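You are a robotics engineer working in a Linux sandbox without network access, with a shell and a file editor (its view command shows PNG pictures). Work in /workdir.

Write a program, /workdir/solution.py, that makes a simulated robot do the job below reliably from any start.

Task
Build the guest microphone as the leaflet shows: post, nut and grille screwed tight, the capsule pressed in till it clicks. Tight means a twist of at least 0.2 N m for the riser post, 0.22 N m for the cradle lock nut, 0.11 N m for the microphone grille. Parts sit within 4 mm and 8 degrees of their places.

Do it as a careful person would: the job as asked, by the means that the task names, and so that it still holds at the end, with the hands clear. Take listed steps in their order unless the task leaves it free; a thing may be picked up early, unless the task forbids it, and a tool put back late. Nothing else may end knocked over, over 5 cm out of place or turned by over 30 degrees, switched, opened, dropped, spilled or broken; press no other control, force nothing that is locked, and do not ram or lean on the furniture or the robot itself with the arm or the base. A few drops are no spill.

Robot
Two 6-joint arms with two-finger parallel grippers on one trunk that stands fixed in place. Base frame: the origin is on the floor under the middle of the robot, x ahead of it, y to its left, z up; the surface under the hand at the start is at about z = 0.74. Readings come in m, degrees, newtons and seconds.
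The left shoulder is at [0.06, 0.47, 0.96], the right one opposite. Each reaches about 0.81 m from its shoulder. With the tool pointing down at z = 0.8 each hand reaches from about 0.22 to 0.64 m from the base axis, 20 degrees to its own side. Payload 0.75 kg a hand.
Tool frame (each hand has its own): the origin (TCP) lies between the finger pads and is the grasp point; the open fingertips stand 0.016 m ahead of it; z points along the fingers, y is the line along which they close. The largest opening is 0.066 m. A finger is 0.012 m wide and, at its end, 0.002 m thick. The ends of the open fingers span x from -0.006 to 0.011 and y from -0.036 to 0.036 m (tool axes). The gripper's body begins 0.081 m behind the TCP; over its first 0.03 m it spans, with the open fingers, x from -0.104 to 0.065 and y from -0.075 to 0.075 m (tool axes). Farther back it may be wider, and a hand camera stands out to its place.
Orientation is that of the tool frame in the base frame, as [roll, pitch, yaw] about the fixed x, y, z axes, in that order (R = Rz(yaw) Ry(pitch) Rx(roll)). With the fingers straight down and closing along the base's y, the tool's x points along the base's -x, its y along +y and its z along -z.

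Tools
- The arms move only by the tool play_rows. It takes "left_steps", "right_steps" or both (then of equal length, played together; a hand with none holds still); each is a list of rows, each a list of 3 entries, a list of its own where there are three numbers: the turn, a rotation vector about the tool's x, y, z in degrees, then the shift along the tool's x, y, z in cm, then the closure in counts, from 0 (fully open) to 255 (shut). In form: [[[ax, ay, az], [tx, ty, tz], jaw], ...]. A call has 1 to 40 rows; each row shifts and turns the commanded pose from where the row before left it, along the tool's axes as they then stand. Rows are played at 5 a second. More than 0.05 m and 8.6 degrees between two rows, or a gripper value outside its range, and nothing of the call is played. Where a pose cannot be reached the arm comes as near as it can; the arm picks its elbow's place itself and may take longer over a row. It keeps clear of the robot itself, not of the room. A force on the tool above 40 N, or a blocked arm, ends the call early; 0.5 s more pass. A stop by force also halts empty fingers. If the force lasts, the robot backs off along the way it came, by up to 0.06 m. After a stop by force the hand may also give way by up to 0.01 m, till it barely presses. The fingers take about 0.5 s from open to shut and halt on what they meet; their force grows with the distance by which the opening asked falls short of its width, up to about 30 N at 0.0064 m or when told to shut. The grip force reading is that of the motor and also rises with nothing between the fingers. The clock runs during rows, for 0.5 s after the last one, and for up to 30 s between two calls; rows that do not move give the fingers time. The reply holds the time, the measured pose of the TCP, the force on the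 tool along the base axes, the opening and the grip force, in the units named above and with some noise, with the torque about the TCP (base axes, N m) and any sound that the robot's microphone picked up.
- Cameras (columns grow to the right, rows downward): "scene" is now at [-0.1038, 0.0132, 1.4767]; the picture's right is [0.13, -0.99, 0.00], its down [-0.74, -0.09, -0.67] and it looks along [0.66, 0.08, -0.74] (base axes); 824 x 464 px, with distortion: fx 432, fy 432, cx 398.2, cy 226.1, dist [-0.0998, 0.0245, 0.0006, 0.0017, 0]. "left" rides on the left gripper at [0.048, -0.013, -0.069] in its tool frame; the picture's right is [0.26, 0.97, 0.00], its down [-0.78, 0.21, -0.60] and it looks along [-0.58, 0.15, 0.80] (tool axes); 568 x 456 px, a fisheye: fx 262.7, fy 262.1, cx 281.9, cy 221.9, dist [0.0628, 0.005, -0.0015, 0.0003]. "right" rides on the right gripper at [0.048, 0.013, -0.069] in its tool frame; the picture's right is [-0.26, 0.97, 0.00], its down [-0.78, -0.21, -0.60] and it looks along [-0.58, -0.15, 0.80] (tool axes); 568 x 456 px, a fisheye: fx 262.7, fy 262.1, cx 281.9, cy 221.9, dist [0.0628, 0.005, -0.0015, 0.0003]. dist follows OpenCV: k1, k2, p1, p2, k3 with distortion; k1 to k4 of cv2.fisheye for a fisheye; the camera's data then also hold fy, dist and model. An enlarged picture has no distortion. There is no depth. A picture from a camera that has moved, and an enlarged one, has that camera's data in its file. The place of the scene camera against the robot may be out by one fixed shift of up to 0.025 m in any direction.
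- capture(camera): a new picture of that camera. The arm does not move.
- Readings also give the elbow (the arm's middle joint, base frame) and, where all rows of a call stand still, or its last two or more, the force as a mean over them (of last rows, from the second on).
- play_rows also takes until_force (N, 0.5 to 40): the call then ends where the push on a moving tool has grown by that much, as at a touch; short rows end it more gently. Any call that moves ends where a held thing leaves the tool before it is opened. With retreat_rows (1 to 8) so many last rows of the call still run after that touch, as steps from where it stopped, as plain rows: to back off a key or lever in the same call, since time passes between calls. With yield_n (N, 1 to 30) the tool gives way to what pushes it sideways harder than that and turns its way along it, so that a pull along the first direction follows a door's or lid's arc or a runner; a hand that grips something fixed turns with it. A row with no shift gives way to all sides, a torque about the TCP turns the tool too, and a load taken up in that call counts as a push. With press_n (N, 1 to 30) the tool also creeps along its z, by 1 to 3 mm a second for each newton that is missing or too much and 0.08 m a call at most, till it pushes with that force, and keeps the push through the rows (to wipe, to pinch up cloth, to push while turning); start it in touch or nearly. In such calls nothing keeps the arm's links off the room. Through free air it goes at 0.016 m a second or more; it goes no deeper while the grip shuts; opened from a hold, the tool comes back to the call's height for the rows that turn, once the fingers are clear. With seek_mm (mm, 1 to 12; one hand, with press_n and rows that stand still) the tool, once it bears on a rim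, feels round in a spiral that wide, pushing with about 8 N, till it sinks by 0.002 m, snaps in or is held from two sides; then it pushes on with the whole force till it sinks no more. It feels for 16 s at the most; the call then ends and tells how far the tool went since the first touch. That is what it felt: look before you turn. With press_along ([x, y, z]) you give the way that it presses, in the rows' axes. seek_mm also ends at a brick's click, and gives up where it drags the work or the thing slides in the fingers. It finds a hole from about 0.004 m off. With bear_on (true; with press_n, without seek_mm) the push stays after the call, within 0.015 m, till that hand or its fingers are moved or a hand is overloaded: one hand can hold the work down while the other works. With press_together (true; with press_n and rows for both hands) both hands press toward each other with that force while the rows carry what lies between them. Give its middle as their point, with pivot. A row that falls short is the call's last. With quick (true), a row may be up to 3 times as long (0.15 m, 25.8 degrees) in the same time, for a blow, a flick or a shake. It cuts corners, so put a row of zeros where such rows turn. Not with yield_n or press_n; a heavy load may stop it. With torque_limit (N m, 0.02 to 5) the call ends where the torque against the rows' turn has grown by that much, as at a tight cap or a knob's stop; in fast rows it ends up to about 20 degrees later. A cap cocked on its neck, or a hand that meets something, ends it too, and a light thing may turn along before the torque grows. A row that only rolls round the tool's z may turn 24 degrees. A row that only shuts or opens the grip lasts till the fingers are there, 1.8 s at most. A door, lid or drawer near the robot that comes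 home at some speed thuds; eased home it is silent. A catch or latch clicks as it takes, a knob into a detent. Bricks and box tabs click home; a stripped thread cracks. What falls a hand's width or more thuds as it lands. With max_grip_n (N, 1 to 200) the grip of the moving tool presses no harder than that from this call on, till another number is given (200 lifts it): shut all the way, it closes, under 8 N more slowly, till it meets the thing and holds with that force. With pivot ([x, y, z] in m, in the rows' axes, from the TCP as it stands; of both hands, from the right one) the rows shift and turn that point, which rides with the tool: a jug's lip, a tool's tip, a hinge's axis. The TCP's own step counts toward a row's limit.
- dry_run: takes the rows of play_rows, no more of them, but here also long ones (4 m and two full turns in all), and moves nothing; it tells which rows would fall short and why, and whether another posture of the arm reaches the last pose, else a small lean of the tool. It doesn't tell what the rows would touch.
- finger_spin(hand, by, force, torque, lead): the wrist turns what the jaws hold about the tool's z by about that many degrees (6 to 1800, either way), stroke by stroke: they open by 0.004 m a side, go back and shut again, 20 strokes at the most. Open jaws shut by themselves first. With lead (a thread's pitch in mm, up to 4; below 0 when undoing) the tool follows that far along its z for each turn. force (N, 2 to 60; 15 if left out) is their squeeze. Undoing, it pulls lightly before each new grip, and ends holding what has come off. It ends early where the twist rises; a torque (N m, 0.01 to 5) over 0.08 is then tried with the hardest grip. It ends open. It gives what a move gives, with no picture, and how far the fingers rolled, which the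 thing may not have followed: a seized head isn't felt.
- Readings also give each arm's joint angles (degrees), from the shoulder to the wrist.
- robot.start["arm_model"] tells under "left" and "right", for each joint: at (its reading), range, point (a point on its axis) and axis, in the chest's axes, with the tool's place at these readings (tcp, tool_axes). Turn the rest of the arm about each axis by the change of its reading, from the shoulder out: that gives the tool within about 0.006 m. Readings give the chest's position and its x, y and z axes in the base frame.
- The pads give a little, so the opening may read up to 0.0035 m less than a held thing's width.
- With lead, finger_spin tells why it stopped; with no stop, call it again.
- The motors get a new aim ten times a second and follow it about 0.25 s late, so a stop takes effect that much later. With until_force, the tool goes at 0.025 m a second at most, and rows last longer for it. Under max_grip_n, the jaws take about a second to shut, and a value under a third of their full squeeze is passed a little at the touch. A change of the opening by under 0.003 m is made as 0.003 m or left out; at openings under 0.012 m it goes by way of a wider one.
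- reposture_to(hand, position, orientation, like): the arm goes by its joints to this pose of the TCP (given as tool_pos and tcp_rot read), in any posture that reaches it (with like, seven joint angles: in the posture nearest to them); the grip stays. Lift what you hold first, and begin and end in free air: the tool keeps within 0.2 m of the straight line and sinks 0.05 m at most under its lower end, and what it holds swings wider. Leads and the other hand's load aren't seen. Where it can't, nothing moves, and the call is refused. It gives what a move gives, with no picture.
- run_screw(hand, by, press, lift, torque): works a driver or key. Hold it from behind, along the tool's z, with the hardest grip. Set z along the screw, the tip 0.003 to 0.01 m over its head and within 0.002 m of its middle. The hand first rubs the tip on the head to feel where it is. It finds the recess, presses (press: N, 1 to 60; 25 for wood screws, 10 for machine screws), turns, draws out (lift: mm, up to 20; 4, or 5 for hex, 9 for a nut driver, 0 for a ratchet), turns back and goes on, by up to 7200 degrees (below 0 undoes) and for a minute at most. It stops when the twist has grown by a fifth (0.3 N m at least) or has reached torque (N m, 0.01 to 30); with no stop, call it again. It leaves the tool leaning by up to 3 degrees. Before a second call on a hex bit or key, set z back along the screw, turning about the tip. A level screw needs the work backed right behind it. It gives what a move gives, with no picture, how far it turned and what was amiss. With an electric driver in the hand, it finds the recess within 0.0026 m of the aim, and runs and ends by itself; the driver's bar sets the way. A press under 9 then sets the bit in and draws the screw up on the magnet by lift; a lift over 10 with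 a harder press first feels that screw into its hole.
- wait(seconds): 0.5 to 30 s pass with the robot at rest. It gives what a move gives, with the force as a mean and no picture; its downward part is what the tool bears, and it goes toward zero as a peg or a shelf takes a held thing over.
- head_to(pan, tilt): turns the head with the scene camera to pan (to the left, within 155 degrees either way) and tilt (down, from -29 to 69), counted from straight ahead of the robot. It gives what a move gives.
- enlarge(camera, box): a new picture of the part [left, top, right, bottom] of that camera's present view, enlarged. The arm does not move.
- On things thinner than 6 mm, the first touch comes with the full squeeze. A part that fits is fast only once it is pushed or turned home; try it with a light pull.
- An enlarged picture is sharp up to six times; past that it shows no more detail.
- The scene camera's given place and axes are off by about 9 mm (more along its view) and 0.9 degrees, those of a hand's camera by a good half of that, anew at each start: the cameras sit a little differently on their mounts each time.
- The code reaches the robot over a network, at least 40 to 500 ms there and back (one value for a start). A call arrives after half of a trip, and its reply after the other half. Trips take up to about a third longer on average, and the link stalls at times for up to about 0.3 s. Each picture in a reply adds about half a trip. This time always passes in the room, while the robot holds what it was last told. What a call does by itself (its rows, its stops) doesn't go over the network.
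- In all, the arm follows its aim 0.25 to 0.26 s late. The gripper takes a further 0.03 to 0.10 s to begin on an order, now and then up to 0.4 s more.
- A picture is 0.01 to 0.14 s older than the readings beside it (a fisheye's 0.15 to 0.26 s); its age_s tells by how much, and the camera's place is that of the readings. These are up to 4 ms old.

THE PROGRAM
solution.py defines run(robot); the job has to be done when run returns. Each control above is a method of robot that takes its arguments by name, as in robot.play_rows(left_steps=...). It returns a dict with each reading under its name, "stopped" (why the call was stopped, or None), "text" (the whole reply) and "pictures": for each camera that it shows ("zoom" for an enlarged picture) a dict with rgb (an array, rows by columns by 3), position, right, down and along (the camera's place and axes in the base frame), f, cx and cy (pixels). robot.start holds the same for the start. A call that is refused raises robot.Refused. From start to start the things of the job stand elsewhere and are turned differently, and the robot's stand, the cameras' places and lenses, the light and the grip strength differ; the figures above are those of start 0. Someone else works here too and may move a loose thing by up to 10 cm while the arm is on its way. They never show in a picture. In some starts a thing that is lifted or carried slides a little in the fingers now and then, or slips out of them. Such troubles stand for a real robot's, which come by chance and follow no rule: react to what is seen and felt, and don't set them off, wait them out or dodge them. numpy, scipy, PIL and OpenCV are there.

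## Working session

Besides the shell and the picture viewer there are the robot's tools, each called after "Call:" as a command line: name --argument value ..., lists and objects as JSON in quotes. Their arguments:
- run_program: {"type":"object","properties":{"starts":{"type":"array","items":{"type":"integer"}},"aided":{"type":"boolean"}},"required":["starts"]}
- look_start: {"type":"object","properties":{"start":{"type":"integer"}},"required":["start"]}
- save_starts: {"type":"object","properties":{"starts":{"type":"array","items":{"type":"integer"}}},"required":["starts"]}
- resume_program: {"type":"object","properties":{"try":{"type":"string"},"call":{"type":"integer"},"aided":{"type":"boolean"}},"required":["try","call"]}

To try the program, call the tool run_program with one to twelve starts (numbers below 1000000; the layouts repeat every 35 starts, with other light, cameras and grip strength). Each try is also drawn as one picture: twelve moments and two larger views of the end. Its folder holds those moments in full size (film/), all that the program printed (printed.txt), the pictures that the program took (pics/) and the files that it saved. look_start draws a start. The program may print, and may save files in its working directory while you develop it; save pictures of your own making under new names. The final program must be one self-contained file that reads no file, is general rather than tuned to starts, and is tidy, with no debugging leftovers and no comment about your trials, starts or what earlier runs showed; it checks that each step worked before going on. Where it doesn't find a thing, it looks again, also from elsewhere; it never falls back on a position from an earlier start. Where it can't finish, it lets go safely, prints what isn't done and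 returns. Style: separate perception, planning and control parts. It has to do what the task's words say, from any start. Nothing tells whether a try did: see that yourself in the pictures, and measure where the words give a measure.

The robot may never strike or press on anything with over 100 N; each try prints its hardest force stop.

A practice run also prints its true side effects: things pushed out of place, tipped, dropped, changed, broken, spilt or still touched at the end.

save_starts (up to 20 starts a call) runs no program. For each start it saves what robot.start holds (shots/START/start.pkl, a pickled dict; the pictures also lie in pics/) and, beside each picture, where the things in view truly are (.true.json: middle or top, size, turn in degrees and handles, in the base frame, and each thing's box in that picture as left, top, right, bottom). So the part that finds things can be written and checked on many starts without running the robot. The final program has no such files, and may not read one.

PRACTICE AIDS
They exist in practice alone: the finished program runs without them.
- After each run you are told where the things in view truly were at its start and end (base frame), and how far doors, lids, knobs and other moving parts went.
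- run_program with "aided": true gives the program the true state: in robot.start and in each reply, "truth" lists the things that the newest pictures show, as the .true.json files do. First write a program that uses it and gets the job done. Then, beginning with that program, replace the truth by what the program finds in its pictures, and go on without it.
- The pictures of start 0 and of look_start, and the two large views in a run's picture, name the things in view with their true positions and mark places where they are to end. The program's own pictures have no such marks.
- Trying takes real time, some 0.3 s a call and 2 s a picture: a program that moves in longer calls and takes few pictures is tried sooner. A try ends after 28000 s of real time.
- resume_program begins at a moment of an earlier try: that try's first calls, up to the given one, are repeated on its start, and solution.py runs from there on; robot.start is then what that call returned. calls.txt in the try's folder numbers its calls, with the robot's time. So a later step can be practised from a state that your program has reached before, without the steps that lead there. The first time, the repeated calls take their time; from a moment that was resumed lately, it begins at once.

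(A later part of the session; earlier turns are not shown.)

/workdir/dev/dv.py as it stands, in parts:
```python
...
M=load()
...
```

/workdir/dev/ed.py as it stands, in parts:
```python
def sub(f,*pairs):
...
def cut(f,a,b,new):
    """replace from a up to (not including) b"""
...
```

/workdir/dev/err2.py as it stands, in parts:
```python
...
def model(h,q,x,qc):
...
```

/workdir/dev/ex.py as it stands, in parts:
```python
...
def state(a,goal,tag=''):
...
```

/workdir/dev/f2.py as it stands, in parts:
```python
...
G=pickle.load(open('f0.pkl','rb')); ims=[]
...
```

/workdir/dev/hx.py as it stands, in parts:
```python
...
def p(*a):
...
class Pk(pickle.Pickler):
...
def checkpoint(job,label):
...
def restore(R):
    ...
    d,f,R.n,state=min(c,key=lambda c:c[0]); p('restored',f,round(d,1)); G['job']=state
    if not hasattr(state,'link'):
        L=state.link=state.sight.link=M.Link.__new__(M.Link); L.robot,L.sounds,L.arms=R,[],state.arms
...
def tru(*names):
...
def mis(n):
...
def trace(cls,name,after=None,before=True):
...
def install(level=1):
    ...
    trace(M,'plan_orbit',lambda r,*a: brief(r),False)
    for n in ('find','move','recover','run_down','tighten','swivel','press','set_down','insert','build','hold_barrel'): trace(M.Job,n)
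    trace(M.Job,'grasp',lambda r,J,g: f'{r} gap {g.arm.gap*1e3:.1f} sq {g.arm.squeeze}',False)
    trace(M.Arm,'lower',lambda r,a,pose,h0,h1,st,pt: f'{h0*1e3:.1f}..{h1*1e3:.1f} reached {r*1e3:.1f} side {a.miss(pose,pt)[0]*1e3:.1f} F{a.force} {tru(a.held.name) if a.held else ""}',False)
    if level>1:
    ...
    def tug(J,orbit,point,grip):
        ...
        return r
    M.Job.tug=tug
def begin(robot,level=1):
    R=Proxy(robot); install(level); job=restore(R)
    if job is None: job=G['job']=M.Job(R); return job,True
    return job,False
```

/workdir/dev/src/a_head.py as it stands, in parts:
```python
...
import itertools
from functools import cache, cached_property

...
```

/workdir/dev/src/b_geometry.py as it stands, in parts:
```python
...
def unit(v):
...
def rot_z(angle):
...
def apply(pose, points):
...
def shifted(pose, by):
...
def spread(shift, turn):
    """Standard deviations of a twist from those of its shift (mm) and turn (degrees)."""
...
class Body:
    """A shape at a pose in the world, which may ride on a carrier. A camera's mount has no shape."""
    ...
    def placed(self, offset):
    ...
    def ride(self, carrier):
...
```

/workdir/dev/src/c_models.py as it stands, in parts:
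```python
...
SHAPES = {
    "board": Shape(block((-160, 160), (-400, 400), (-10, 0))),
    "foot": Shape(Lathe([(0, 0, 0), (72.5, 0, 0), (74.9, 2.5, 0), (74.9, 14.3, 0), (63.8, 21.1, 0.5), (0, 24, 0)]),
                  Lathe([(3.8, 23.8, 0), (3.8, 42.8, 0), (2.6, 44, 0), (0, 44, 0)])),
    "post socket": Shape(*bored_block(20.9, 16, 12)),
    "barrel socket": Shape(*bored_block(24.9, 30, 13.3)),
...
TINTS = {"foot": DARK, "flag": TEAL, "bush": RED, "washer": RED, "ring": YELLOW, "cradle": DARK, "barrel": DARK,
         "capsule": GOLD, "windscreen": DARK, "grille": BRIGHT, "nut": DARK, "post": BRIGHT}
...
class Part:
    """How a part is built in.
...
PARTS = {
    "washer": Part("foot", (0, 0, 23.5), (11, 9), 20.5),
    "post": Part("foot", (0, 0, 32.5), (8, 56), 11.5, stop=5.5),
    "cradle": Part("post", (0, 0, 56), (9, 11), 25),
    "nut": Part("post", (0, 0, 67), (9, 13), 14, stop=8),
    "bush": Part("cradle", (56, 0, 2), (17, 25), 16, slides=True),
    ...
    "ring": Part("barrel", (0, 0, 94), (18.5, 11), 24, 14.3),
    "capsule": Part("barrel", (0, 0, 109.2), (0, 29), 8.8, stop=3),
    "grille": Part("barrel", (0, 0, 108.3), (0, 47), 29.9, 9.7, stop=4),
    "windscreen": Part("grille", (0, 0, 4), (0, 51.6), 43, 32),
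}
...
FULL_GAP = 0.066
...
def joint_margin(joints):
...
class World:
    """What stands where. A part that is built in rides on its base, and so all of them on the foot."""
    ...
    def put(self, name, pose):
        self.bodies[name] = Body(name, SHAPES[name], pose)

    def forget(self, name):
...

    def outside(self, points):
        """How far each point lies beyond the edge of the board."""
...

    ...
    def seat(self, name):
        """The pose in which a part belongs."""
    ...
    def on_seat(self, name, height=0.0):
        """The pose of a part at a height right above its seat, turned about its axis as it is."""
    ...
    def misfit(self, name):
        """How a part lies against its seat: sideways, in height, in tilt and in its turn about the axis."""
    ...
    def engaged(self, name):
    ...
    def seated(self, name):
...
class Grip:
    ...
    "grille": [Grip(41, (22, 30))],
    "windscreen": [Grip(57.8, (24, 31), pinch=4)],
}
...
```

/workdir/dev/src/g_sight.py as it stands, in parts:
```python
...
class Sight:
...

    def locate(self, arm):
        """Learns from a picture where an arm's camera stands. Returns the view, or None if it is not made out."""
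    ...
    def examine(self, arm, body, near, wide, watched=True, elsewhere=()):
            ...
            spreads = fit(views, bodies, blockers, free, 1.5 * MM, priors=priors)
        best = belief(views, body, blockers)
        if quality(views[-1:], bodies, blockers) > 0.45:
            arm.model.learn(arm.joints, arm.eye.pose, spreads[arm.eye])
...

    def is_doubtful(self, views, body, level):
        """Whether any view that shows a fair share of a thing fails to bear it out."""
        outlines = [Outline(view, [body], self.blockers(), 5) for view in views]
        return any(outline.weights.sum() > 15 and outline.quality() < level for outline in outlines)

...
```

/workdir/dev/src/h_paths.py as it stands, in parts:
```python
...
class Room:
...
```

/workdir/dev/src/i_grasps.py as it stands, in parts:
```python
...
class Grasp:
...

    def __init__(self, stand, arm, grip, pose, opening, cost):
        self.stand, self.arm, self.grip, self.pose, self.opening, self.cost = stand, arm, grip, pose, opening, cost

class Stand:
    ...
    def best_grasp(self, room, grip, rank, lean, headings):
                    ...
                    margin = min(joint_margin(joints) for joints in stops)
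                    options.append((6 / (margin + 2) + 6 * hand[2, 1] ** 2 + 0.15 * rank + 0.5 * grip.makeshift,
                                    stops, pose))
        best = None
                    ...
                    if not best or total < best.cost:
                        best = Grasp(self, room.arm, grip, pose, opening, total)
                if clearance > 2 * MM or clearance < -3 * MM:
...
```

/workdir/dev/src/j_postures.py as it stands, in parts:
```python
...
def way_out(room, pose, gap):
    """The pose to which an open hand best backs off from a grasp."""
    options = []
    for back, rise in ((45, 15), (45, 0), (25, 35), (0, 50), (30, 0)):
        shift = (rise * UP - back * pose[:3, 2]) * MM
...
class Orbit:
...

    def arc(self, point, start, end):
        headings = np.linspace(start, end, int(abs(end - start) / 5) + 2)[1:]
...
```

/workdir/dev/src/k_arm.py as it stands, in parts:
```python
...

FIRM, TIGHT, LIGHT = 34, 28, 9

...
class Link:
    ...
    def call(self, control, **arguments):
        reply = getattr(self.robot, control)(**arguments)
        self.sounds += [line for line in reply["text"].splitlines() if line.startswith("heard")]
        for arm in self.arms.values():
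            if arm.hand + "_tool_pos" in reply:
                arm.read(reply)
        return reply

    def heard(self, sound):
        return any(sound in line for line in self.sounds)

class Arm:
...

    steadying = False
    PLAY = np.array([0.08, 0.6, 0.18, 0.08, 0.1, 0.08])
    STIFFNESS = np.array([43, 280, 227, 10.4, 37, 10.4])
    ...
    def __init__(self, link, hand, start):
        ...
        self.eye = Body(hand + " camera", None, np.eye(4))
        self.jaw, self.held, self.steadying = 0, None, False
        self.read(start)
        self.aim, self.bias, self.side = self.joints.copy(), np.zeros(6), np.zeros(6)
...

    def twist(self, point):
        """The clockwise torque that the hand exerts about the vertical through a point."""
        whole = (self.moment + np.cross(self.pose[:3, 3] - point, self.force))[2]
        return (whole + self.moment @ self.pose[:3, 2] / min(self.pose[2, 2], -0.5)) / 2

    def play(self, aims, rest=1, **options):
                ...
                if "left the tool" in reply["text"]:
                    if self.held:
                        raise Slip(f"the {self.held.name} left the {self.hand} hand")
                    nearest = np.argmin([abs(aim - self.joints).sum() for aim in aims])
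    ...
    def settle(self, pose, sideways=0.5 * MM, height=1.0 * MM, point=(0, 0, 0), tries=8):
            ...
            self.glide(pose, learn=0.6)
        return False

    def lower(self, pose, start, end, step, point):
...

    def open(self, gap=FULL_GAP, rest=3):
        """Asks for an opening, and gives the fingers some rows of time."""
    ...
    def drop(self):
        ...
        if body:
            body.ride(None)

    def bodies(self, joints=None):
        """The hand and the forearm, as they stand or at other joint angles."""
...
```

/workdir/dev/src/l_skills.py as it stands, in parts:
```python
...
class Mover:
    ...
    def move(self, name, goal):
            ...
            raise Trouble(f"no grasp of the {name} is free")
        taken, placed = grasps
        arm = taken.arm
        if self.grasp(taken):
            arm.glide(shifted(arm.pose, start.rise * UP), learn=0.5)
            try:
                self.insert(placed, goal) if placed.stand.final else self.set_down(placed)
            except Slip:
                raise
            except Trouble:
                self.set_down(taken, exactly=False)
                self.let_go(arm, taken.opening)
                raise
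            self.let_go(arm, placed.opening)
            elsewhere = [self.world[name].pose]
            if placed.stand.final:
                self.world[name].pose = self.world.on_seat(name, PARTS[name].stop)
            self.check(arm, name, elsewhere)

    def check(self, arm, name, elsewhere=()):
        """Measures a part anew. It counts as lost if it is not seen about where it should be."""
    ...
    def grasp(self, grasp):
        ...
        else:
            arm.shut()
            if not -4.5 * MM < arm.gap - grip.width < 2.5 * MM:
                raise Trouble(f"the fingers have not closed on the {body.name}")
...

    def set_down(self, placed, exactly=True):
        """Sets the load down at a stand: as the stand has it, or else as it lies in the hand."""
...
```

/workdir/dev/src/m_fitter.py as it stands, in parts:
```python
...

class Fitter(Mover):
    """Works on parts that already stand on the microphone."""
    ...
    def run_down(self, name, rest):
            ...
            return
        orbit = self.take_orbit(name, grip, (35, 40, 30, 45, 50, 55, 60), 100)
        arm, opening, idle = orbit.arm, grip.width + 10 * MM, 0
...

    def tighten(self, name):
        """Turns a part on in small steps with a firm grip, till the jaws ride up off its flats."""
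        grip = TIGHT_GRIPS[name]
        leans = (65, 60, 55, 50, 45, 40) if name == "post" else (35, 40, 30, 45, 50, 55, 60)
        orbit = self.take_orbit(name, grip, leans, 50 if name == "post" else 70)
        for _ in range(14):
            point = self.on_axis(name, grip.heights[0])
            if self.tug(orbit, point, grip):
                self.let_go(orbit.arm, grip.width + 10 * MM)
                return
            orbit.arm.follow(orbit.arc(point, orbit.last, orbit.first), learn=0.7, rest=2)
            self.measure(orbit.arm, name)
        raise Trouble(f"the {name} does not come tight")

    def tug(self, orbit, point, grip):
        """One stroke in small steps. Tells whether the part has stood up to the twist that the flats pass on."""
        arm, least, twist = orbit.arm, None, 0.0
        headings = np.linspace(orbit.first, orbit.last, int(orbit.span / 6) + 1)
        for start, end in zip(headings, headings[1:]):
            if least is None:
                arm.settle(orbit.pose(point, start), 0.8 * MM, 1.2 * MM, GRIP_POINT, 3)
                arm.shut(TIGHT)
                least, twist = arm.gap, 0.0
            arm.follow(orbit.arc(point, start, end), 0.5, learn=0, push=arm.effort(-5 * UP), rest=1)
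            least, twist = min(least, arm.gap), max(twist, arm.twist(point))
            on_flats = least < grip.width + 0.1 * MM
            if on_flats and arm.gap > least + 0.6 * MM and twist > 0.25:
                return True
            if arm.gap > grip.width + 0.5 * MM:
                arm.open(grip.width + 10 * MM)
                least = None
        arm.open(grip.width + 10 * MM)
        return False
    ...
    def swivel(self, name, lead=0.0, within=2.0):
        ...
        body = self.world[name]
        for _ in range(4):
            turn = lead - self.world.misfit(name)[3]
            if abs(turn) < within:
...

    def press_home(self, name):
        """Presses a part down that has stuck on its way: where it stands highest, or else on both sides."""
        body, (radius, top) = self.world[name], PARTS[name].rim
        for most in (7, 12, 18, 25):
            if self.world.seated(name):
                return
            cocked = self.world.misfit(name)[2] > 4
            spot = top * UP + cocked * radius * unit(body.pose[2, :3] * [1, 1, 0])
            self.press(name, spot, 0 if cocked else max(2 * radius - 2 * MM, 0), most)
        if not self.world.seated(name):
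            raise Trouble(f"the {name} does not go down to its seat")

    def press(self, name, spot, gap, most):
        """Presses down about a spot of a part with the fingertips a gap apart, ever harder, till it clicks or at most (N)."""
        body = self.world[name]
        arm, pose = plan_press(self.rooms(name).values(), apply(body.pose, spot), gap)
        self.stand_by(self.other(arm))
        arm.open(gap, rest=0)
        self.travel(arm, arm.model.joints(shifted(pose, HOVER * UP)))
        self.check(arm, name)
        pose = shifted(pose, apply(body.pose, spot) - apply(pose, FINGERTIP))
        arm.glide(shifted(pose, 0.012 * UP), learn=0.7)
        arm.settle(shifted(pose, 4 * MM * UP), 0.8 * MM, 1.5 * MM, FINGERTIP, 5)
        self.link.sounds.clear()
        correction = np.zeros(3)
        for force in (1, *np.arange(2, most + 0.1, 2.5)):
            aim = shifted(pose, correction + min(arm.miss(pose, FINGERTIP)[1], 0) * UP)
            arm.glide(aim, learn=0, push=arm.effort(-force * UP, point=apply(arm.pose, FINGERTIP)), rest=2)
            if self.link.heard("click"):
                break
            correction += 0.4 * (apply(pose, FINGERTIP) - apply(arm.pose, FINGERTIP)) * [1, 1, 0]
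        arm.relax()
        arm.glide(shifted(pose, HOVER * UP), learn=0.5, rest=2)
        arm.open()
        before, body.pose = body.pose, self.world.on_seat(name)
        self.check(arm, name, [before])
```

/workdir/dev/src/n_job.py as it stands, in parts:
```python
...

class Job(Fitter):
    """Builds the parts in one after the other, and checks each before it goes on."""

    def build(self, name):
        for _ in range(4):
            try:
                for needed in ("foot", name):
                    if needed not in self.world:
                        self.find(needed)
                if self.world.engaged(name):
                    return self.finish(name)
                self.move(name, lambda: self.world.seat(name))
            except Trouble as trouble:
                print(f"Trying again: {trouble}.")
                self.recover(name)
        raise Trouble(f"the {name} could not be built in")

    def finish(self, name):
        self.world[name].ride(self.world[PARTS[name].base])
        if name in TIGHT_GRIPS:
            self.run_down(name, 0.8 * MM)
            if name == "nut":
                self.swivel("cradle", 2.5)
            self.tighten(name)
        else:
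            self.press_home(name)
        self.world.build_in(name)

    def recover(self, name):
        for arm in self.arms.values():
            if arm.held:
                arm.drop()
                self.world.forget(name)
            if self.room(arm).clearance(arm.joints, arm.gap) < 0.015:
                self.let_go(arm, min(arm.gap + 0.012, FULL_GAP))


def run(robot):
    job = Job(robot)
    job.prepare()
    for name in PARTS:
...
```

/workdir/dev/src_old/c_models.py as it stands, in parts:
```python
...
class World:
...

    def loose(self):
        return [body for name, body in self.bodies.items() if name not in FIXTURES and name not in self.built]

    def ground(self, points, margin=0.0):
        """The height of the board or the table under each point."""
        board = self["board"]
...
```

View /workdir/dev/v/a.png

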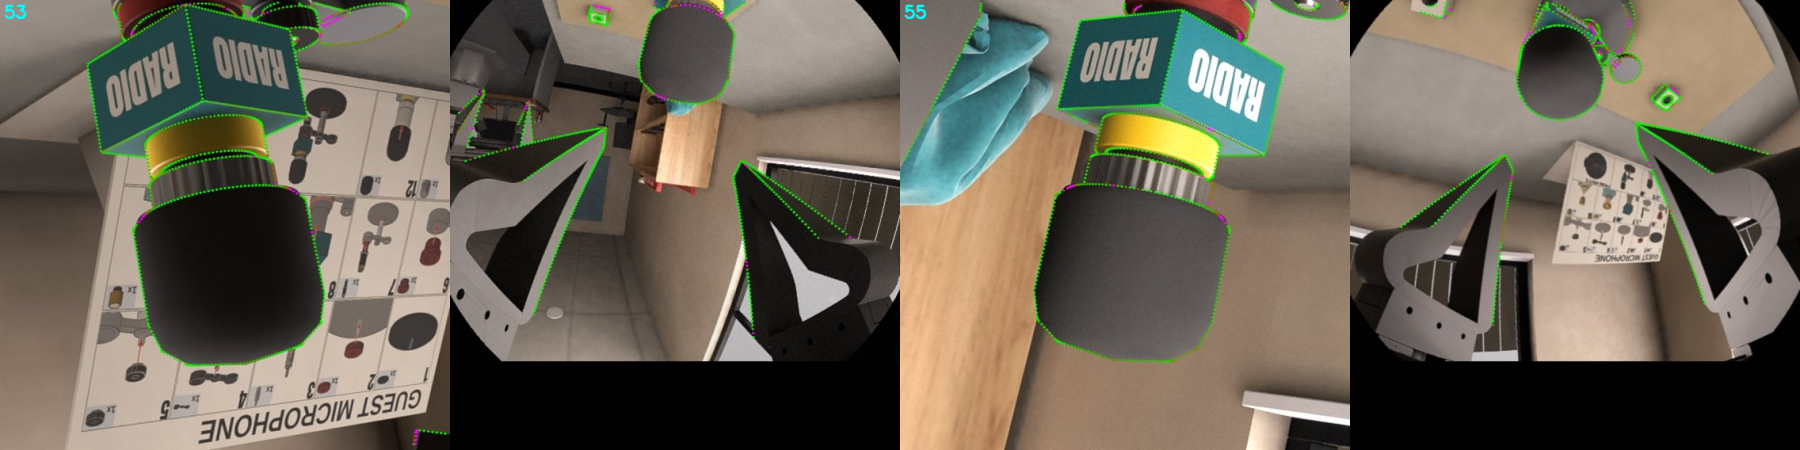

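```bash
cd /workdir; python - <<'E'
import cv2,glob,numpy as np
l=[cv2.imread(f) for f in sorted(glob.glob('runs/003_start1/pics/0*zoom.png'))]
print([i.shape for i in l])
l=[cv2.resize(i,(360,203)) for i in l]
cv2.imwrite('dev/v/b.png',np.vstack([np.hstack(l[:5]),np.hstack(l[5:10])]))
E
ls runs/041_start1/pics | grep png | tail -12 | tr '\n' ' '
```

```text
[(460, 824, 3), (460, 824, 3), (460, 824, 3), (460, 824, 3), (460, 824, 3), (460, 824, 3), (460, 824, 3), (460, 824, 3), (460, 824, 3), (460, 824, 3)]
900_right.png 908_right.png 909_zoom.png 925_right.png 926_zoom.png 929_right.png 930_zoom.png 948_right.png 949_zoom.png 953_right.png 963_right.png 964_zoom.png 
```

View /workdir/dev/v/b.png

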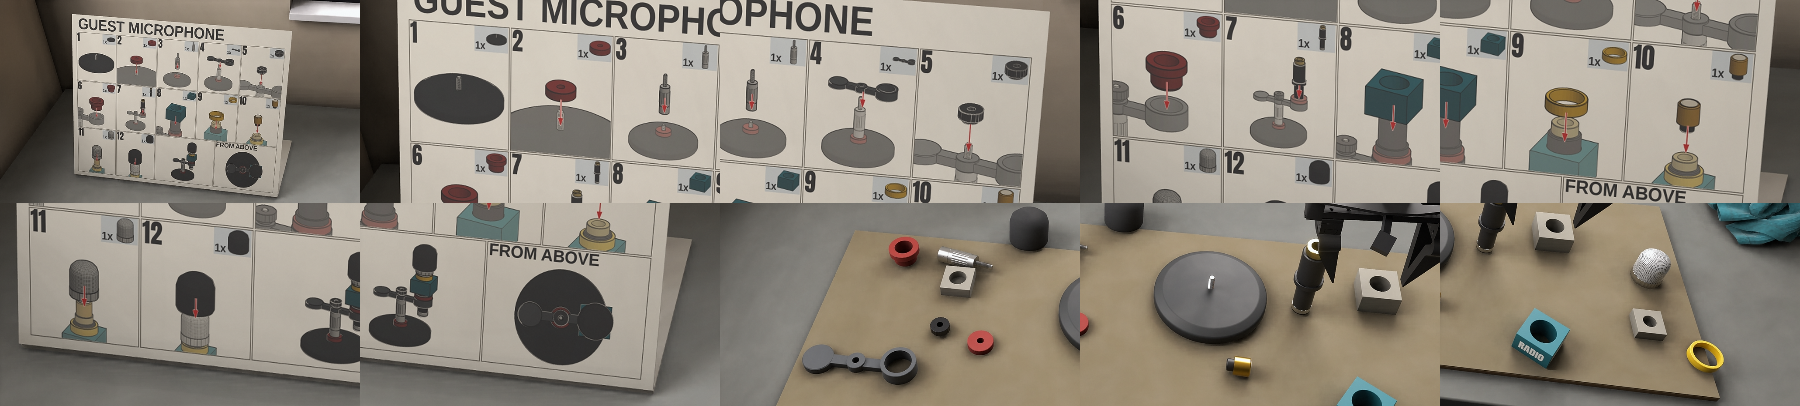

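```bash
cd /workdir; python - <<'E'
import cv2,glob,numpy as np
a=cv2.imread('runs/003_start1/pics/007_zoom.png')[60:360,0:260]
a=cv2.resize(a,None,fx=3,fy=3,interpolation=cv2.INTER_CUBIC)
b=cv2.imread('runs/041_start1/film/11_2082s.png'); print(b.shape)
b=b[130:300,360:500]; b=cv2.resize(b,None,fx=900/170,fy=900/170,interpolation=cv2.INTER_CUBIC)
cv2.imwrite('dev/v/b.png',np.hstack([a,b[:900]]))
E
```

```text
(400, 640, 3)
```

View /workdir/dev/v/b.png

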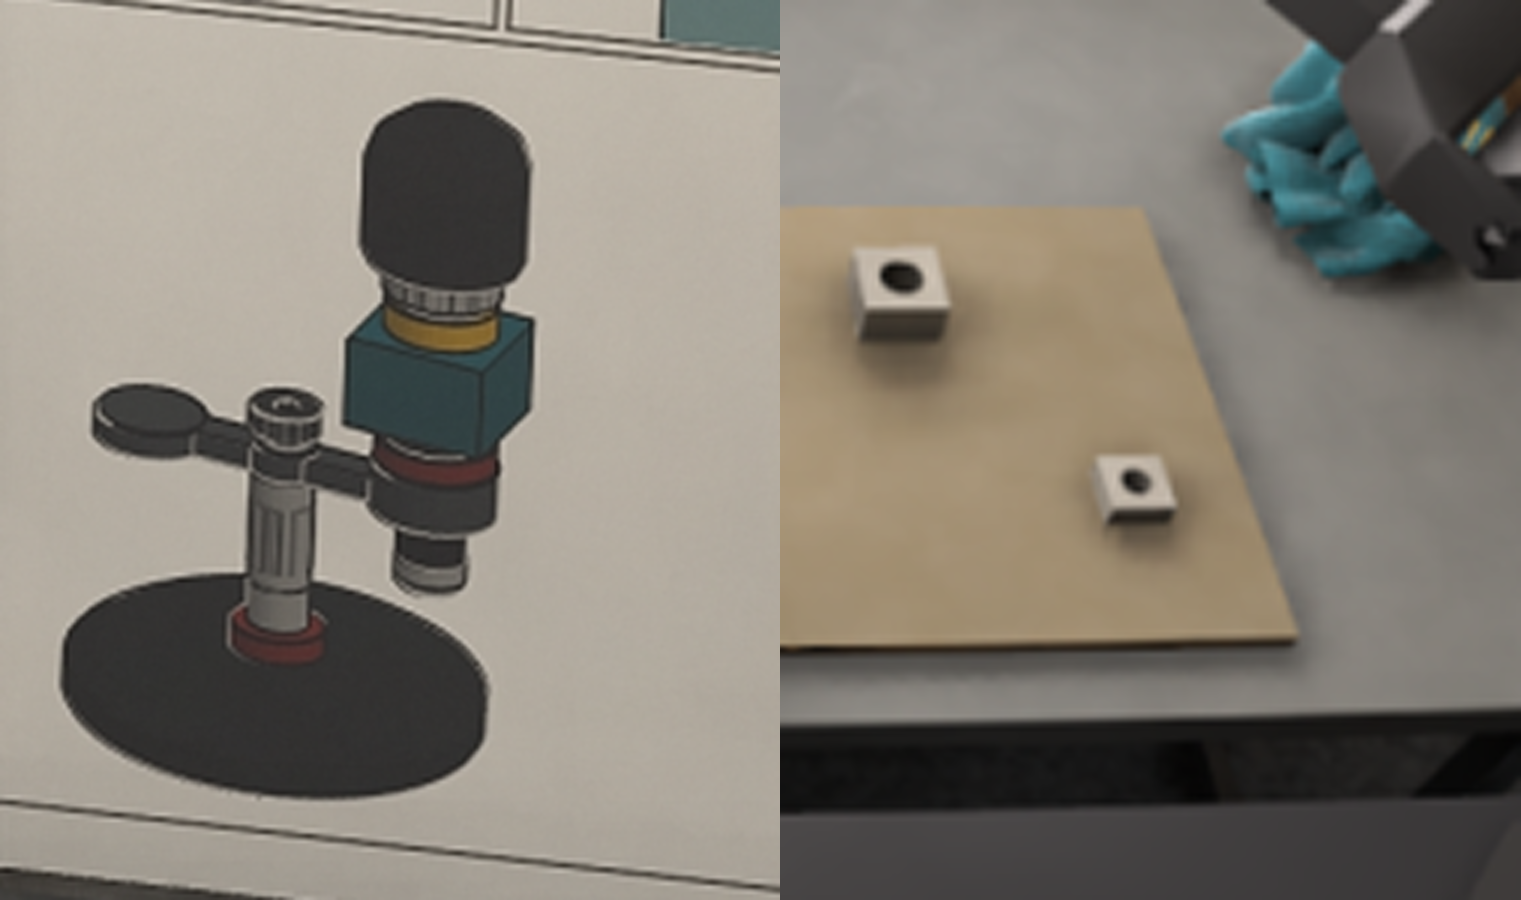

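```bash
cd /workdir; W=300 dev/log | sed -n '1,/build flag/p' | sed 's/ eye .*//' 
```

```text
=== 041_start1
restored /workdir/runs/035_start1/ck_49_1123.0.pkl 13.8
build bush [50 t1123]
 move bush [50 t1123]
  plan_move <left bush final=False lean 55 cam -0.8 h21.5 c1.0 [ -3  44  99 -93  44 130]> <left bush final=True lean 55 cam -0.8 h21.5 c1.2 [-42  50  63 -63  34  77]>
   locate right 0.74 [-0.   0.2 -0.1 -0.  -0.  -0. ]
   examine o001 bush 0.84 err [0 1 1] tilt 0/0 yaw -12 
  grasp True gap 38.2 sq 1.5
  insert <left bush final=True lean 55 cam -0.8 h21.5 c1.2 [-42  50  63 -64  34  77]> [60 t1140]
   examine o002 bush 0.77 err [0 0 0] tilt 1/0 yaw -31 misfit s5.0 h23.8 t1.3 y0.0
   seek bush
  examine o003 bush 0.89 err [ 0 -1  0] tilt 2/2 yaw -32 misfit s0.3 h9.0 t1.9 y0.0
 press bush 0.032 7 [78 t1162]
  locate left 0.74 [-0.3 -0.2 -0.5 -0.  -0.   0. ]
  examine o004 bush 0.87 err [0 0 0] tilt 2/2 yaw -32 misfit s0.3 h9.1 t1.8 y0.0
   seek bush
  examine o005 bush 0.87 err [0 0 0] tilt 2/2 yaw -32 misfit s0.1 h8.7 t2.1 y0.0
 pressed [-1.7 0.8 34.4]F1 [-1.6 -0.2 34.7]F-0 [-1.6 -0.1 34. ]F4 [-1.3 -1. 33.3]F5 foot:[502 -15 772]y-92t0 bush:[-12 -55 112]y-32t2
 press bush 0.032 12 [94 t1183]
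  examine o006 bush 0.86 err [0 0 0] tilt 2/2 yaw -32 misfit s0.2 h8.8 t2.1 y0.0
   seek bush
  examine o007 bush 0.85 err [ 1 -1  0] tilt 4/4 yaw -32 misfit s0.2 h6.2 t4.3 y0.0
 pressed [ 0.7 0.4 35.3]F-0 [-0.3 -0.1 33.1]F2 [-1.2 -0.9 34.3]F-1 [-0.9 -0.6 32.5]F9 [-1. -0.6 31.4]F9 [-1. -0.9 30.1]F14 foot:[502 -15 772]y-92t0 bush:[-12 -54 109]y-32t4
 press bush 0 18 [112 t1204]
  examine o008 bush 0.85 err [ 1 -1  0] tilt 4/4 yaw -32 misfit s0.1 h6.2 t4.3 y0.0
  settle False [-0.3  1.6  0.8  0.2 -0.1  0.1]
   seek bush
  examine o009 bush 0.90 err [0 0 0] tilt 7/7 yaw -35 misfit s0.5 h3.1 t6.5 y0.0
 pressed [10.2 11.8 32.4]F1 [10.3 11.6 32. ]F2 [10.6 11.7 31.8]F5 [11.2 12.1 31. ]F10 [ 9.5 11.4 30.2]F2 [ 9.5 11.5 30. ]F7 [10.1 12.5 25.3]F12 [ 9.7 12.7 25.1]F16 foot:[502 -15 772]y-92t0 bush:[-14 -54 106]y-35t7
 press bush 0 25 [134 t1230]
  examine o010 bush 0.90 err [0 0 0] tilt 7/7 yaw -35 misfit s0.6 h3.0 t6.4 y0.0
   seek bush
  examine o011 bush 0.89 err [0 0 0] tilt 1/2 yaw -31 misfit s0.8 h0.7 t1.6 y0.0
 pressed [-12.9 -8.4 29.5]F2 [-12.9 -8.4 29.5]F2 [-12.6 -9.3 28.7]F5 [-12.8 -10.3 26.6]F4 [-12.5 -11.2 24. ]F8 [ -8.3 -13.3 24.2]F16 [ -8.3 -13.3 24.1]F18 [ -8.3 -13.3 24.1]F17 [ -8.7 -13.2 24.1]F20 [ -8.8 -13.  24. ]F22 [ -9.5 -12.7 23.8]F26 foot:[502 -14 772]y-92t0 bush:[ -9 -55 104]y-31t2
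build barrel [157 t1258]
 move barrel [157 t1258]
  plan_move <right barrel final=False lean 75 cam 1.0 h88.0 c0.9 [ 25  39 113 137  52  21]> <right barrel final=True lean 75 cam 1.0 h88.0 c0.4 [ 27  36  99 109  51  45]>
   examine o012 barrel 0.77 err [0 0 0] tilt 0/0 yaw -90 
  grasp True gap 30.7 sq 33.3
  insert <right barrel final=True lean 75 cam 1.0 h88.0 c0.4 [ 28  36  99 109  51  45]> [166 t1276]
   examine o013 barrel 0.78 err [ 1 -2  0] tilt 1/0 yaw -72 misfit s0.8 h62.6 t0.8 y0.0
   lower 56.5..46.5 reached 53.1 side 2.9 F[-0.3 -0.3  1.6] barrel:[ -7 -55 174]y-72t1
   lower 56.5..46.5 reached 49.0 side 1.8 F[-0.2 -0.3 -0.5] barrel:[ -8 -55 170]y-71t1
   lower 46.5..0.0 reached 3.1 side 1.9 F[-0.6  0.8  0.2] barrel:[ -7 -55 124]y-71t1
   lower 0.0..-3.0 reached 0.5 side 1.8 F[-0.6 -0.8  0.8] barrel:[ -7 -55 121]y-71t1
  examine o014 barrel 0.83 err [ 1 -1  0] tilt 1/1 yaw -71 misfit s0.5 h-0.2 t1.5 y0.0
build flag [200 t1315]
```

```bash
cd /workdir/dev; export OPENBLAS_NUM_THREADS=1; python - <<'E'
from ed import *
sub('src/a_head.py','from functools','from collections import Counter\nfrom functools')
sub('src/c_models.py','(0, 29), 8.8, stop=3)','(0, 29), 8.8, stop=1.6)','29.9, 9.7, stop=4)','29.9, 9.7, stop=3.3)',
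 'Part("grille", (0, 0, 4), (0, 51.6), 43, 32)','Part("grille", (0, 0, 11.6), (12, 49.5), 36, 25, slides=True)',
 'Grip(57.8, (24, 31), pinch=4)','Grip(57.8, (22, 29), pinch=8)',
 '''        self.bodies[name] = Body(name, SHAPES[name], pose)
''','''        self.bodies[name] = Body(name, SHAPES[name], pose)
''','''    def outside(self''','''    def loose(self):
        """The names of the parts that are known and not yet built in."""
        return [name for name in PARTS if name in self and name not in self.built]

    def outside(self''')
sub('src/i_grasps.py','''+ 0.15 * rank + 0.5 * grip.makeshift,
                                    stops, pose))''','''+ penalty, stops, pose))''',
'''        options = []
        for heading in headings:''','''        options, penalty = [], 0.15 * rank + 0.5 * grip.makeshift + 0.4 * room.arm.failures[self.name, lean // 30]
        for heading in headings:''',
'def __init__(self, stand, arm, grip, pose, opening, cost):\n        self.stand, self.arm, self.grip, self.pose, self.opening, self.cost = stand, arm, grip, pose, opening, cost',
'''def __init__(self, stand, arm, grip, lean, pose, opening, cost):
        self.stand, self.arm, self.grip, self.lean = stand, arm, grip, lean
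        self.pose, self.opening, self.cost = pose, opening, cost

    def shun(self):
        """Makes grasps like this one dearer from now on."""
        self.arm.failures[self.stand.name, self.lean // 30] += 1''',
'Grasp(self, room.arm, grip, pose, opening, total)','Grasp(self, room.arm, grip, lean, pose, opening, total)')
sub('src/k_arm.py','''    steadying = False
    PLAY''','''    PLAY''','''        self.jaw, self.held, self.steadying = 0, None, False
''','''        self.jaw, self.held, self.steadying, self.failures = 0, None, False, Counter()
''','FIRM, TIGHT, LIGHT = 34, 28, 9','FIRM, TIGHT, SNUG, LIGHT = 34, 28, 14, 9',
'''        reply = getattr(self.robot, control)(**arguments)
''','''        try:
            reply = getattr(self.robot, control)(**arguments)
        except self.robot.Refused as refusal:
            raise Trouble(f"{control} was refused: {refusal}") from refusal
''','''    def twist(self, point):
        """The clockwise torque that the hand exerts about the vertical through a point."""
        whole = (self.moment + np.cross(self.pose[:3, 3] - point, self.force))[2]
        return (whole + self.moment @ self.pose[:3, 2] / min(self.pose[2, 2], -0.5)) / 2
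''','''    def torque(self, point):
        """The clockwise torque that the hand exerts about the vertical through a point."""
        return (self.moment + np.cross(self.pose[:3, 3] - point, self.force))[2]

    def twist(self, point):
        """The same torque for a hand that comes from above, reckoned also from what the last joint bears."""
        return (self.torque(point) + self.moment @ self.pose[:3, 2] / min(self.pose[2, 2], -0.5)) / 2
''','''    def open(self, gap''','''    def feel(self, pose, rim, point):
        """Circles ever wider on a rim with a light push, till the load sinks in. Returns the height reached."""
        middle = shifted(pose, (rim - 6 * MM) * UP)
        for radius in (1.2 * MM, 2.4 * MM, 3.6 * MM):
            if self.miss(pose, point)[1] < rim - 3.5 * MM:
                break
            circle = [shifted(middle, rot_z(angle) @ [radius, 0, 0]) for angle in range(0, 361, 45)]
            self.follow([self.model.joints(each) for each in (*circle, middle)], 0.05, learn=0)
        return self.miss(pose, point)[1]

    def open(self, gap''')
cut('src/l_skills.py','        taken, placed = grasps','    def check(self','''        taken, placed = grasps
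        arm = taken.arm
        try:
            if not self.grasp(taken):
                return
            arm.glide(shifted(arm.pose, start.rise * UP), learn=0.5)
            self.insert(placed, goal) if placed.stand.final else self.set_down(placed)
        except Trouble as trouble:
            taken.shun()
            if arm.held and not isinstance(trouble, Slip):
                self.put_back(taken)
            raise
        self.let_go(arm, placed.opening)
        elsewhere = [self.world[name].pose]
        if placed.stand.final:
            self.world[name].pose = self.world.on_seat(name, PARTS[name].stop)
        self.check(arm, name, elsewhere)

''')
cut('src/l_skills.py','    def set_down(self',None,'''    def set_down(self, placed):
        """Sets the load down at a stand."""
        self.touch_down(placed.arm, self.reach_over(placed, lambda: placed.stand.pose, 0.01))

    def put_back(self, taken):
        """Sets the load down where it was taken from, as it now lies in the hand."""
        arm, pose = taken.arm, taken.stand.pose @ taken.pose
        lows = [apply(part, arm.held.shape.corners)[:, 2].min() for part in (taken.stand.pose, pose @ arm.in_hand)]
        pose = shifted(pose, max(lows[0] - lows[1], 0) * UP)
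        if self.world.misfit(taken.stand.name)[0] < 0.02:
            arm.glide(shifted(arm.pose, self.lift_for(taken.stand.name) * UP), learn=0)
        self.travel(arm, arm.model.joints(shifted(pose, taken.stand.rise * UP)))
        self.touch_down(arm, pose)
        self.let_go(arm, taken.opening)

    def touch_down(self, arm, pose):
        arm.settle(shifted(pose, 7 * MM * UP), 1.5 * MM, 2 * MM, GRIP_POINT, 3)
        arm.lower(pose, 6 * MM, -2 * MM, 2.7 * MM, GRIP_POINT)

    def insert(self, placed, goal):
        """Lowers the load to its seat, or to the thread or the catch that holds it up."""
        arm, name = placed.arm, placed.stand.name
        part = PARTS[name]
        top, inside = part.guide + 2.5 * MM, part.guide - 7.5 * MM
        for _ in range(4):
            pose = self.reach_over(placed, goal, part.clear)
            point = arm.in_hand[:3, 3]
            if part.guide < part.clear:
                arm.settle(shifted(pose, (part.clear + 3 * MM) * UP), MM, 1.5 * MM, point, 4)
            if part.slides:
                arm.settle(shifted(pose, (part.guide + 2 * MM) * UP), 0.6 * MM, 1.2 * MM, point, 12)
                return
            for _ in range(2):
                arm.settle(shifted(pose, top * UP), 0.5 * MM, 1.3 * MM, point)
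                arm.lower(pose, top, inside, 2.5 * MM, point)
                if arm.feel(pose, part.guide, point) < part.guide - 3.5 * MM:
                    if arm.lower(pose, inside, min(part.stop, inside), 6 * MM, point) < part.stop + 6 * MM:
                        arm.lower(pose, part.stop, part.stop - 3 * MM, 3 * MM, point)
                    return
                arm.glide(shifted(pose, (top + 3 * MM) * UP), learn=0)
            arm.glide(shifted(pose, (part.clear + 8 * MM) * UP), learn=0)
        raise Trouble(f"the {name} does not go in")

    def release(self, arm):
        """Lets go of whatever a hand holds, as low as there is room for, and backs off from what it is near."""
        room = self.room(arm)
        if arm.held:
            load, pose = Body("load", arm.held.shape, arm.in_hand), arm.pose
            while joint_margin(joints := arm.model.joints(shifted(pose, -4 * MM * UP))) > 0 and \\
                    room.clearance(joints, arm.gap, MM, load) > 0:
                pose = shifted(pose, -4 * MM * UP)
            arm.glide(pose, learn=0)
        if arm.held or arm.steadying or room.clearance(arm.joints, arm.gap) < 0.015:
            self.let_go(arm, min(arm.gap + 0.012, FULL_GAP))

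    def review(self):
        """Looks over the board from the head, and anew for whatever is no longer where it was."""
        for arm in self.arms.values():
            arm.open(rest=0)
            self.travel(arm, park_joints(arm))
        self.sight.recheck(self.sight.halves())
''')
sub('src/k_arm.py','''                    if self.held:
                        raise Slip(f"the {self.held.name} left the {self.hand} hand")''','''                    if self.held:
                        raise Slip(f"the {self.drop().name} left the {self.hand} hand")''','''            body.ride(None)
''','''            body.ride(None)
        return body
''')
sub('src/g_sight.py','''    def locate(self''','''    def recheck(self, views):
        """Finds the foot anew if some views from the head do not bear it out, and so the loose parts."""
        if "foot" in self.world and quality(views, [self.world["foot"]], self.blockers()) < SURE:
            foot = self.world["foot"]
            self.seek([self.from_head(foot.middle, 0.19)], foot, spread([45, 45, 0.01], 0.001), [foot.offset])
        for name in self.world.loose():
            if not self.world[name].carrier and belief(views, self.world[name], self.blockers()) < 0.3:
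                self.world.forget(name)
        self.survey([name for name in TINTS if name not in self.world], views, SURE)

    def locate(self''','''        best = belief(views, body, blockers)
''','''        if self.is_doubtful(views[-1:], self.world["foot"], 0.2, 60):
            raise Trouble("the foot is not where it was")
        best = belief(views, body, blockers)
''','def is_doubtful(self, views, body, level):','def is_doubtful(self, views, body, level, share=15):','outline.weights.sum() > 15 and','outline.weights.sum() > share and')
cut('src/m_fitter.py','    def tighten(self','    def tug(self','''    def tighten(self, name):
        """Turns a part on in small steps till it stands up to more than the twist that is asked for."""
        grip, stroke = TIGHT_GRIPS[name], self.wring if name == "grille" else self.tug
        orbit = self.take_orbit(name, grip, LOW_LEANS if name == "post" else HIGH_LEANS, 50 if name == "post" else 70)
        for _ in range(14):
            point = self.on_axis(name, grip.heights[0])
            if stroke(orbit, point, grip):
                self.let_go(orbit.arm, grip.width + 10 * MM)
                return
            orbit.arm.open(grip.width + 10 * MM)
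            orbit.arm.follow(orbit.arc(point, orbit.last, orbit.first), learn=0.7, rest=2)
            self.measure(orbit.arm, name)
        raise Trouble(f"the {name} does not come tight")

    def wring(self, orbit, point, grip):
        """One stroke in small steps against the other hand. Tells whether both have felt a tight thread."""
        arm, holder, felt = orbit.arm, self.other(orbit.arm), []
        idle = holder.torque(point)
        arm.settle(orbit.pose(point, orbit.first), 0.8 * MM, 1.2 * MM, GRIP_POINT, 3)
        arm.shut(SNUG)
        for start, end in orbit.steps():
            arm.follow(orbit.arc(point, start, end), 0.5, learn=0, push=arm.effort(-2 * UP))
            felt.append(min(idle - holder.torque(point), arm.twist(point) + 0.05))
            if felt[-1] > 0.19 or sum(twist > 0.145 for twist in felt) > 2:
                return True
        return False

''')
sub('src/m_fitter.py','''        headings = np.linspace(orbit.first, orbit.last, int(orbit.span / 6) + 1)
        for start, end in zip(headings, headings[1:]):
''','''        for start, end in orbit.steps():
''','''        arm.open(grip.width + 10 * MM)
        return False
''','''        return False
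''','(35, 40, 30, 45, 50, 55, 60), 100)','HIGH_LEANS, 100)','class Fitter(','''HIGH_LEANS, LOW_LEANS = (35, 40, 30, 45, 50, 55, 60, 65), (65, 60, 55, 50, 45, 40)


class Fitter(''','''        arm.shut(TIGHT)
        if abs(arm.gap - TAIL''','''        arm.shut()
        if abs(arm.gap - TAIL''','''        for _ in range(4):
            turn = lead''','''        for _ in range(7):
            turn = lead''')
sub('src/j_postures.py','''    def arc(self''','''    def steps(self):
        """The headings at the start and the end of each small step of a stroke."""
        headings = np.linspace(self.first, self.last, int(self.span / 6) + 1)
        return zip(headings, headings[1:])

    def arc(self''')
cut('src/m_fitter.py','    def press_home(self',None,'''    def press_home(self, name):
        """Presses a part down that has stuck on its way: where it stands highest, or else on both sides."""
        body, (radius, top) = self.world[name], PARTS[name].rim
        for _ in range(7):
            if self.world.seated(name) or not self.world.engaged(name):
                break
            cocked = self.world.misfit(name)[2] > 5.5
            spot = top * UP + cocked * radius * unit(body.pose[2, :3] * [1, 1, 0])
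            self.press(name, spot, 0 if cocked else max(2 * radius - 2 * MM, 0), self.on_axis(name, top)[2])
        if not self.world.seated(name):
            raise Trouble(f"the {name} does not go down to its seat")

    def click_home(self, name):
        """Presses a part into its catch. Without the click, only its height can show that it is in."""
        for _ in range(3):
            clicked = self.press(name, PARTS[name].rim[1] * UP, 0)
            if self.world.seated(name) and (clicked or self.height(name) < 0.45 * PARTS[name].stop):
                return
        raise Trouble(f"the {name} does not click in")

    def press(self, name, spot, gap, level=0.0):
        """Presses ever harder about a spot of a part, with the fingertips a gap apart, till they are down to a level.

        It ends early at a click, and tells whether there was one.
        """
        body = self.world[name]
        arm, pose = plan_press(self.rooms(name).values(), apply(body.pose, spot), gap)
        self.stand_by(self.other(arm))
        arm.open(gap, rest=0)
        self.travel(arm, arm.model.joints(shifted(pose, HOVER * UP)))
        self.check(arm, name)
        pose = shifted(pose, apply(body.pose, spot) - apply(pose, FINGERTIP))
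        arm.glide(shifted(pose, 0.012 * UP), learn=0.7)
        arm.settle(shifted(pose, 4 * MM * UP), 0.8 * MM, 1.5 * MM, FINGERTIP, 5)
        self.link.sounds.clear()
        correction, force = np.zeros(3), 1.0
        for _ in range(24):
            before = apply(arm.pose, FINGERTIP)
            aim = shifted(pose, correction + min(arm.miss(pose, FINGERTIP)[1], 0) * UP)
            arm.glide(aim, learn=0, push=arm.effort(-force * UP, point=before), rest=2)
            tip = apply(arm.pose, FINGERTIP)
            if self.link.heard("snap", "click") or tip[2] < level - 0.3 * MM or force > 31:
                break
            correction += 0.4 * (apply(pose, FINGERTIP) - tip) * [1, 1, 0]
            force += 2.5 if before[2] - tip[2] < 0.8 * MM else 1
        arm.relax()
        arm.glide(shifted(pose, HOVER * UP), learn=0.5, rest=2)
        arm.open()
        before, body.pose = body.pose, self.world.on_seat(name)
        self.check(arm, name, [before])
        return self.link.heard("snap", "click")
''')
sub('src/k_arm.py','''    def heard(self, sound):
        return any(sound in line for line in self.sounds)''','''    def heard(self, *sounds):
        return any(sound in line for sound in sounds for line in self.sounds)''')
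cut('src/n_job.py','class Job',None,'''class Job(Fitter):
    """Builds the parts in one after the other, and checks each before it goes on."""

    def persist(self, step, attempts):
        """Repeats a step till it tells that it is done, and sorts things out after each trouble."""
        last = None
        for _ in range(attempts):
            try:
                if last:
                    self.recover()
                last = None
                if step():
                    return
            except Trouble as trouble:
                print(f"Trying again: {trouble}.")
                last = trouble
        raise last or Trouble("a part does not get to its place")

    def recover(self):
        for arm in self.arms.values():
            self.release(arm)
        self.review()

    def build(self, name):
        """Takes a part one step further. Tells whether it is built in."""
        for needed in ("foot", name):
            if needed not in self.world:
                self.find(needed)
        if not self.world.engaged(name):
            self.move(name, lambda: self.world.seat(name))
            return False
        self.world[name].ride(self.world[PARTS[name].base])
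        if name in TIGHT_GRIPS:
            self.screw_home(name)
        elif PARTS[name].stop:
            self.click_home(name)
        else:
            self.press_home(name)
        self.world.build_in(name)
        return True

    def screw_home(self, name):
        holder = self.hold_barrel() if name == "grille" else None
        self.run_down(name, 0.5 * MM if holder else 0.8 * MM)
        if name == "nut":
            self.swivel("cradle", 2.5)
        self.tighten(name)
        if holder:
            self.let_go(holder, TAIL_GRIP.width + 12 * MM)

    def square_flag(self):
        """Turns the flag back, which the barrel has taken along while the grille was screwed on."""
        for arm in self.arms.values():
            self.stand_by(arm)
        self.check(self.arms["right"], "flag")
        self.swivel("flag", within=2.5)
        return True

    def assemble(self):
        self.prepare()
        for name in PARTS:
            self.persist(lambda: self.build(name), 14)
            if name == "grille":
                self.persist(self.square_flag, 4)

    def stand_down(self):
        """Lets go and takes both hands away from the work."""
        for arm in self.arms.values() if self.world else ():
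            try:
                self.release(arm)
                arm.open(rest=0)
                self.travel(arm, park_joints(arm))
            except Trouble as trouble:
                print(f"The {arm.hand} arm stays where it is: {trouble}.")


def run(robot):
    job = Job(robot)
    try:
        job.assemble()
    except Trouble as trouble:
        print(f"Giving up: {trouble}.")
    job.stand_down()
    undone = [name for name in PARTS if not job.world or name not in job.world.built]
    print(f"Not built in: {', '.join(undone)}." if undone else "The microphone is built.")
''')
sub('hx.py',"'insert','build','hold_barrel')","'insert','put_back','hold_barrel','review')",
"    M.Job.tug=tug\n","""    M.Job.tug=tug
    wring0=M.Job.wring
    def wring(J,orbit,point,grip):
        a=orbit.arm; f0=a.follow; h=J.other(a); log=[f'idle{h.torque(point):.2f}']
        def f(*x,**k):
            f0(*x,**k)
            if 'push' in k: log.append(f'{a.twist(point):.2f}/{-h.torque(point):.2f}')
        a.follow=f
        try: r=wring0(J,orbit,point,grip)
        finally: del a.follow; p('wring',*log,tru('foot','post','cradle','barrel','grille'))
        return r
    M.Job.wring=wring
    bi0=M.World.build_in
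    def bi(W,n):
        p('**',n,mis(n),tru('foot',n)); bi0(W,n); checkpoint(G['job'],n)
    M.World.build_in=bi
    fe0=M.Arm.feel
    def fe(a,pose,rim,pt):
        h0=a.miss(pose,pt)[1]; n0=G['R'].n; r=fe0(a,pose,rim,pt)
        if G['R'].n>n0: p(f'feel {h0*1e3:.1f} -> {r*1e3:.1f} in {G["R"].n-n0} F{a.force}',tru('foot',a.held.name))
        return r
    M.Arm.feel=fe
""","""    trace(M.Arm,'lower',lambda r,a,pose,h0,h1,st,pt: f'{h0*1e3:.1f}..{h1*1e3:.1f} reached {r*1e3:.1f} side {a.miss(pose,pt)[0]*1e3:.1f} F{a.force} {tru(a.held.name) if a.held else ""}',False)""",
"""    trace(M.Arm,'lower',lambda r,a,pose,h0,h1,st,pt: f'{h0*1e3:.1f}..{h1*1e3:.1f} got {r*1e3:.1f} s{a.miss(pose,pt)[0]*1e3:.1f} F{a.force[2]:.0f}' if h0-h1>.0035 else None,False)""",
"""    if not hasattr(state,'link'):""","""    for a in state.arms.values(): a.__dict__.setdefault('failures',M.Counter()); a.__dict__.setdefault('steadying',False)
    if not hasattr(state,'link'):""")
E
python -c "import dv" ; cat f2.py | head -60; ls ../shots
```

```text
from f0 import *
G=pickle.load(open('f0.pkl','rb')); ims=[]
for s,n in ((16,'barrel'),):
    d,W,head,ov,tiles,q=setup(s); T=d['truth']; ov.balance(W['board'])
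    for t in tiles: t.board_tone=ov.board_tone
    W.put('foot',make_pose(np.r_[T['foot']['centre'][:2],.75]))
    for m in list(TINTS)[1:]:
        if m==n: break
        W.put(m,[x[2] for x in G[m] if x[0]==s][0])
    known=list(W.bodies.values()); v=tiles[1]
    px=v.project(np.array(T[n]['centre'])); print(px, match_part(v,W,known,n,px,3)[0])
    for v in tiles: print([(round(s,3),p) for s,p in leads(v,W,known,n,8)])
    b=Body(n,SHAPES[n],[x[2] for x in G[n] if x[0]==s][0]); pp=v.project(apply(b.pose,b.shape.cloud)); c=np.log(v.sample(v.tone,pp[None])[0])-v.board_tone
    print(np.percentile(np.c_[c[:,0]-c[:,1],c[:,2]-c[:,1],c[:,1]],[15,50,85],axis=0).T, tint_match(v,n,v.sample(v.tone,pp[None])[0]).mean(), W.likelihood(b))
0
1
10
11
12
13
14
15
16
17
18
19
2
3
4
5
6
7
8
9
```

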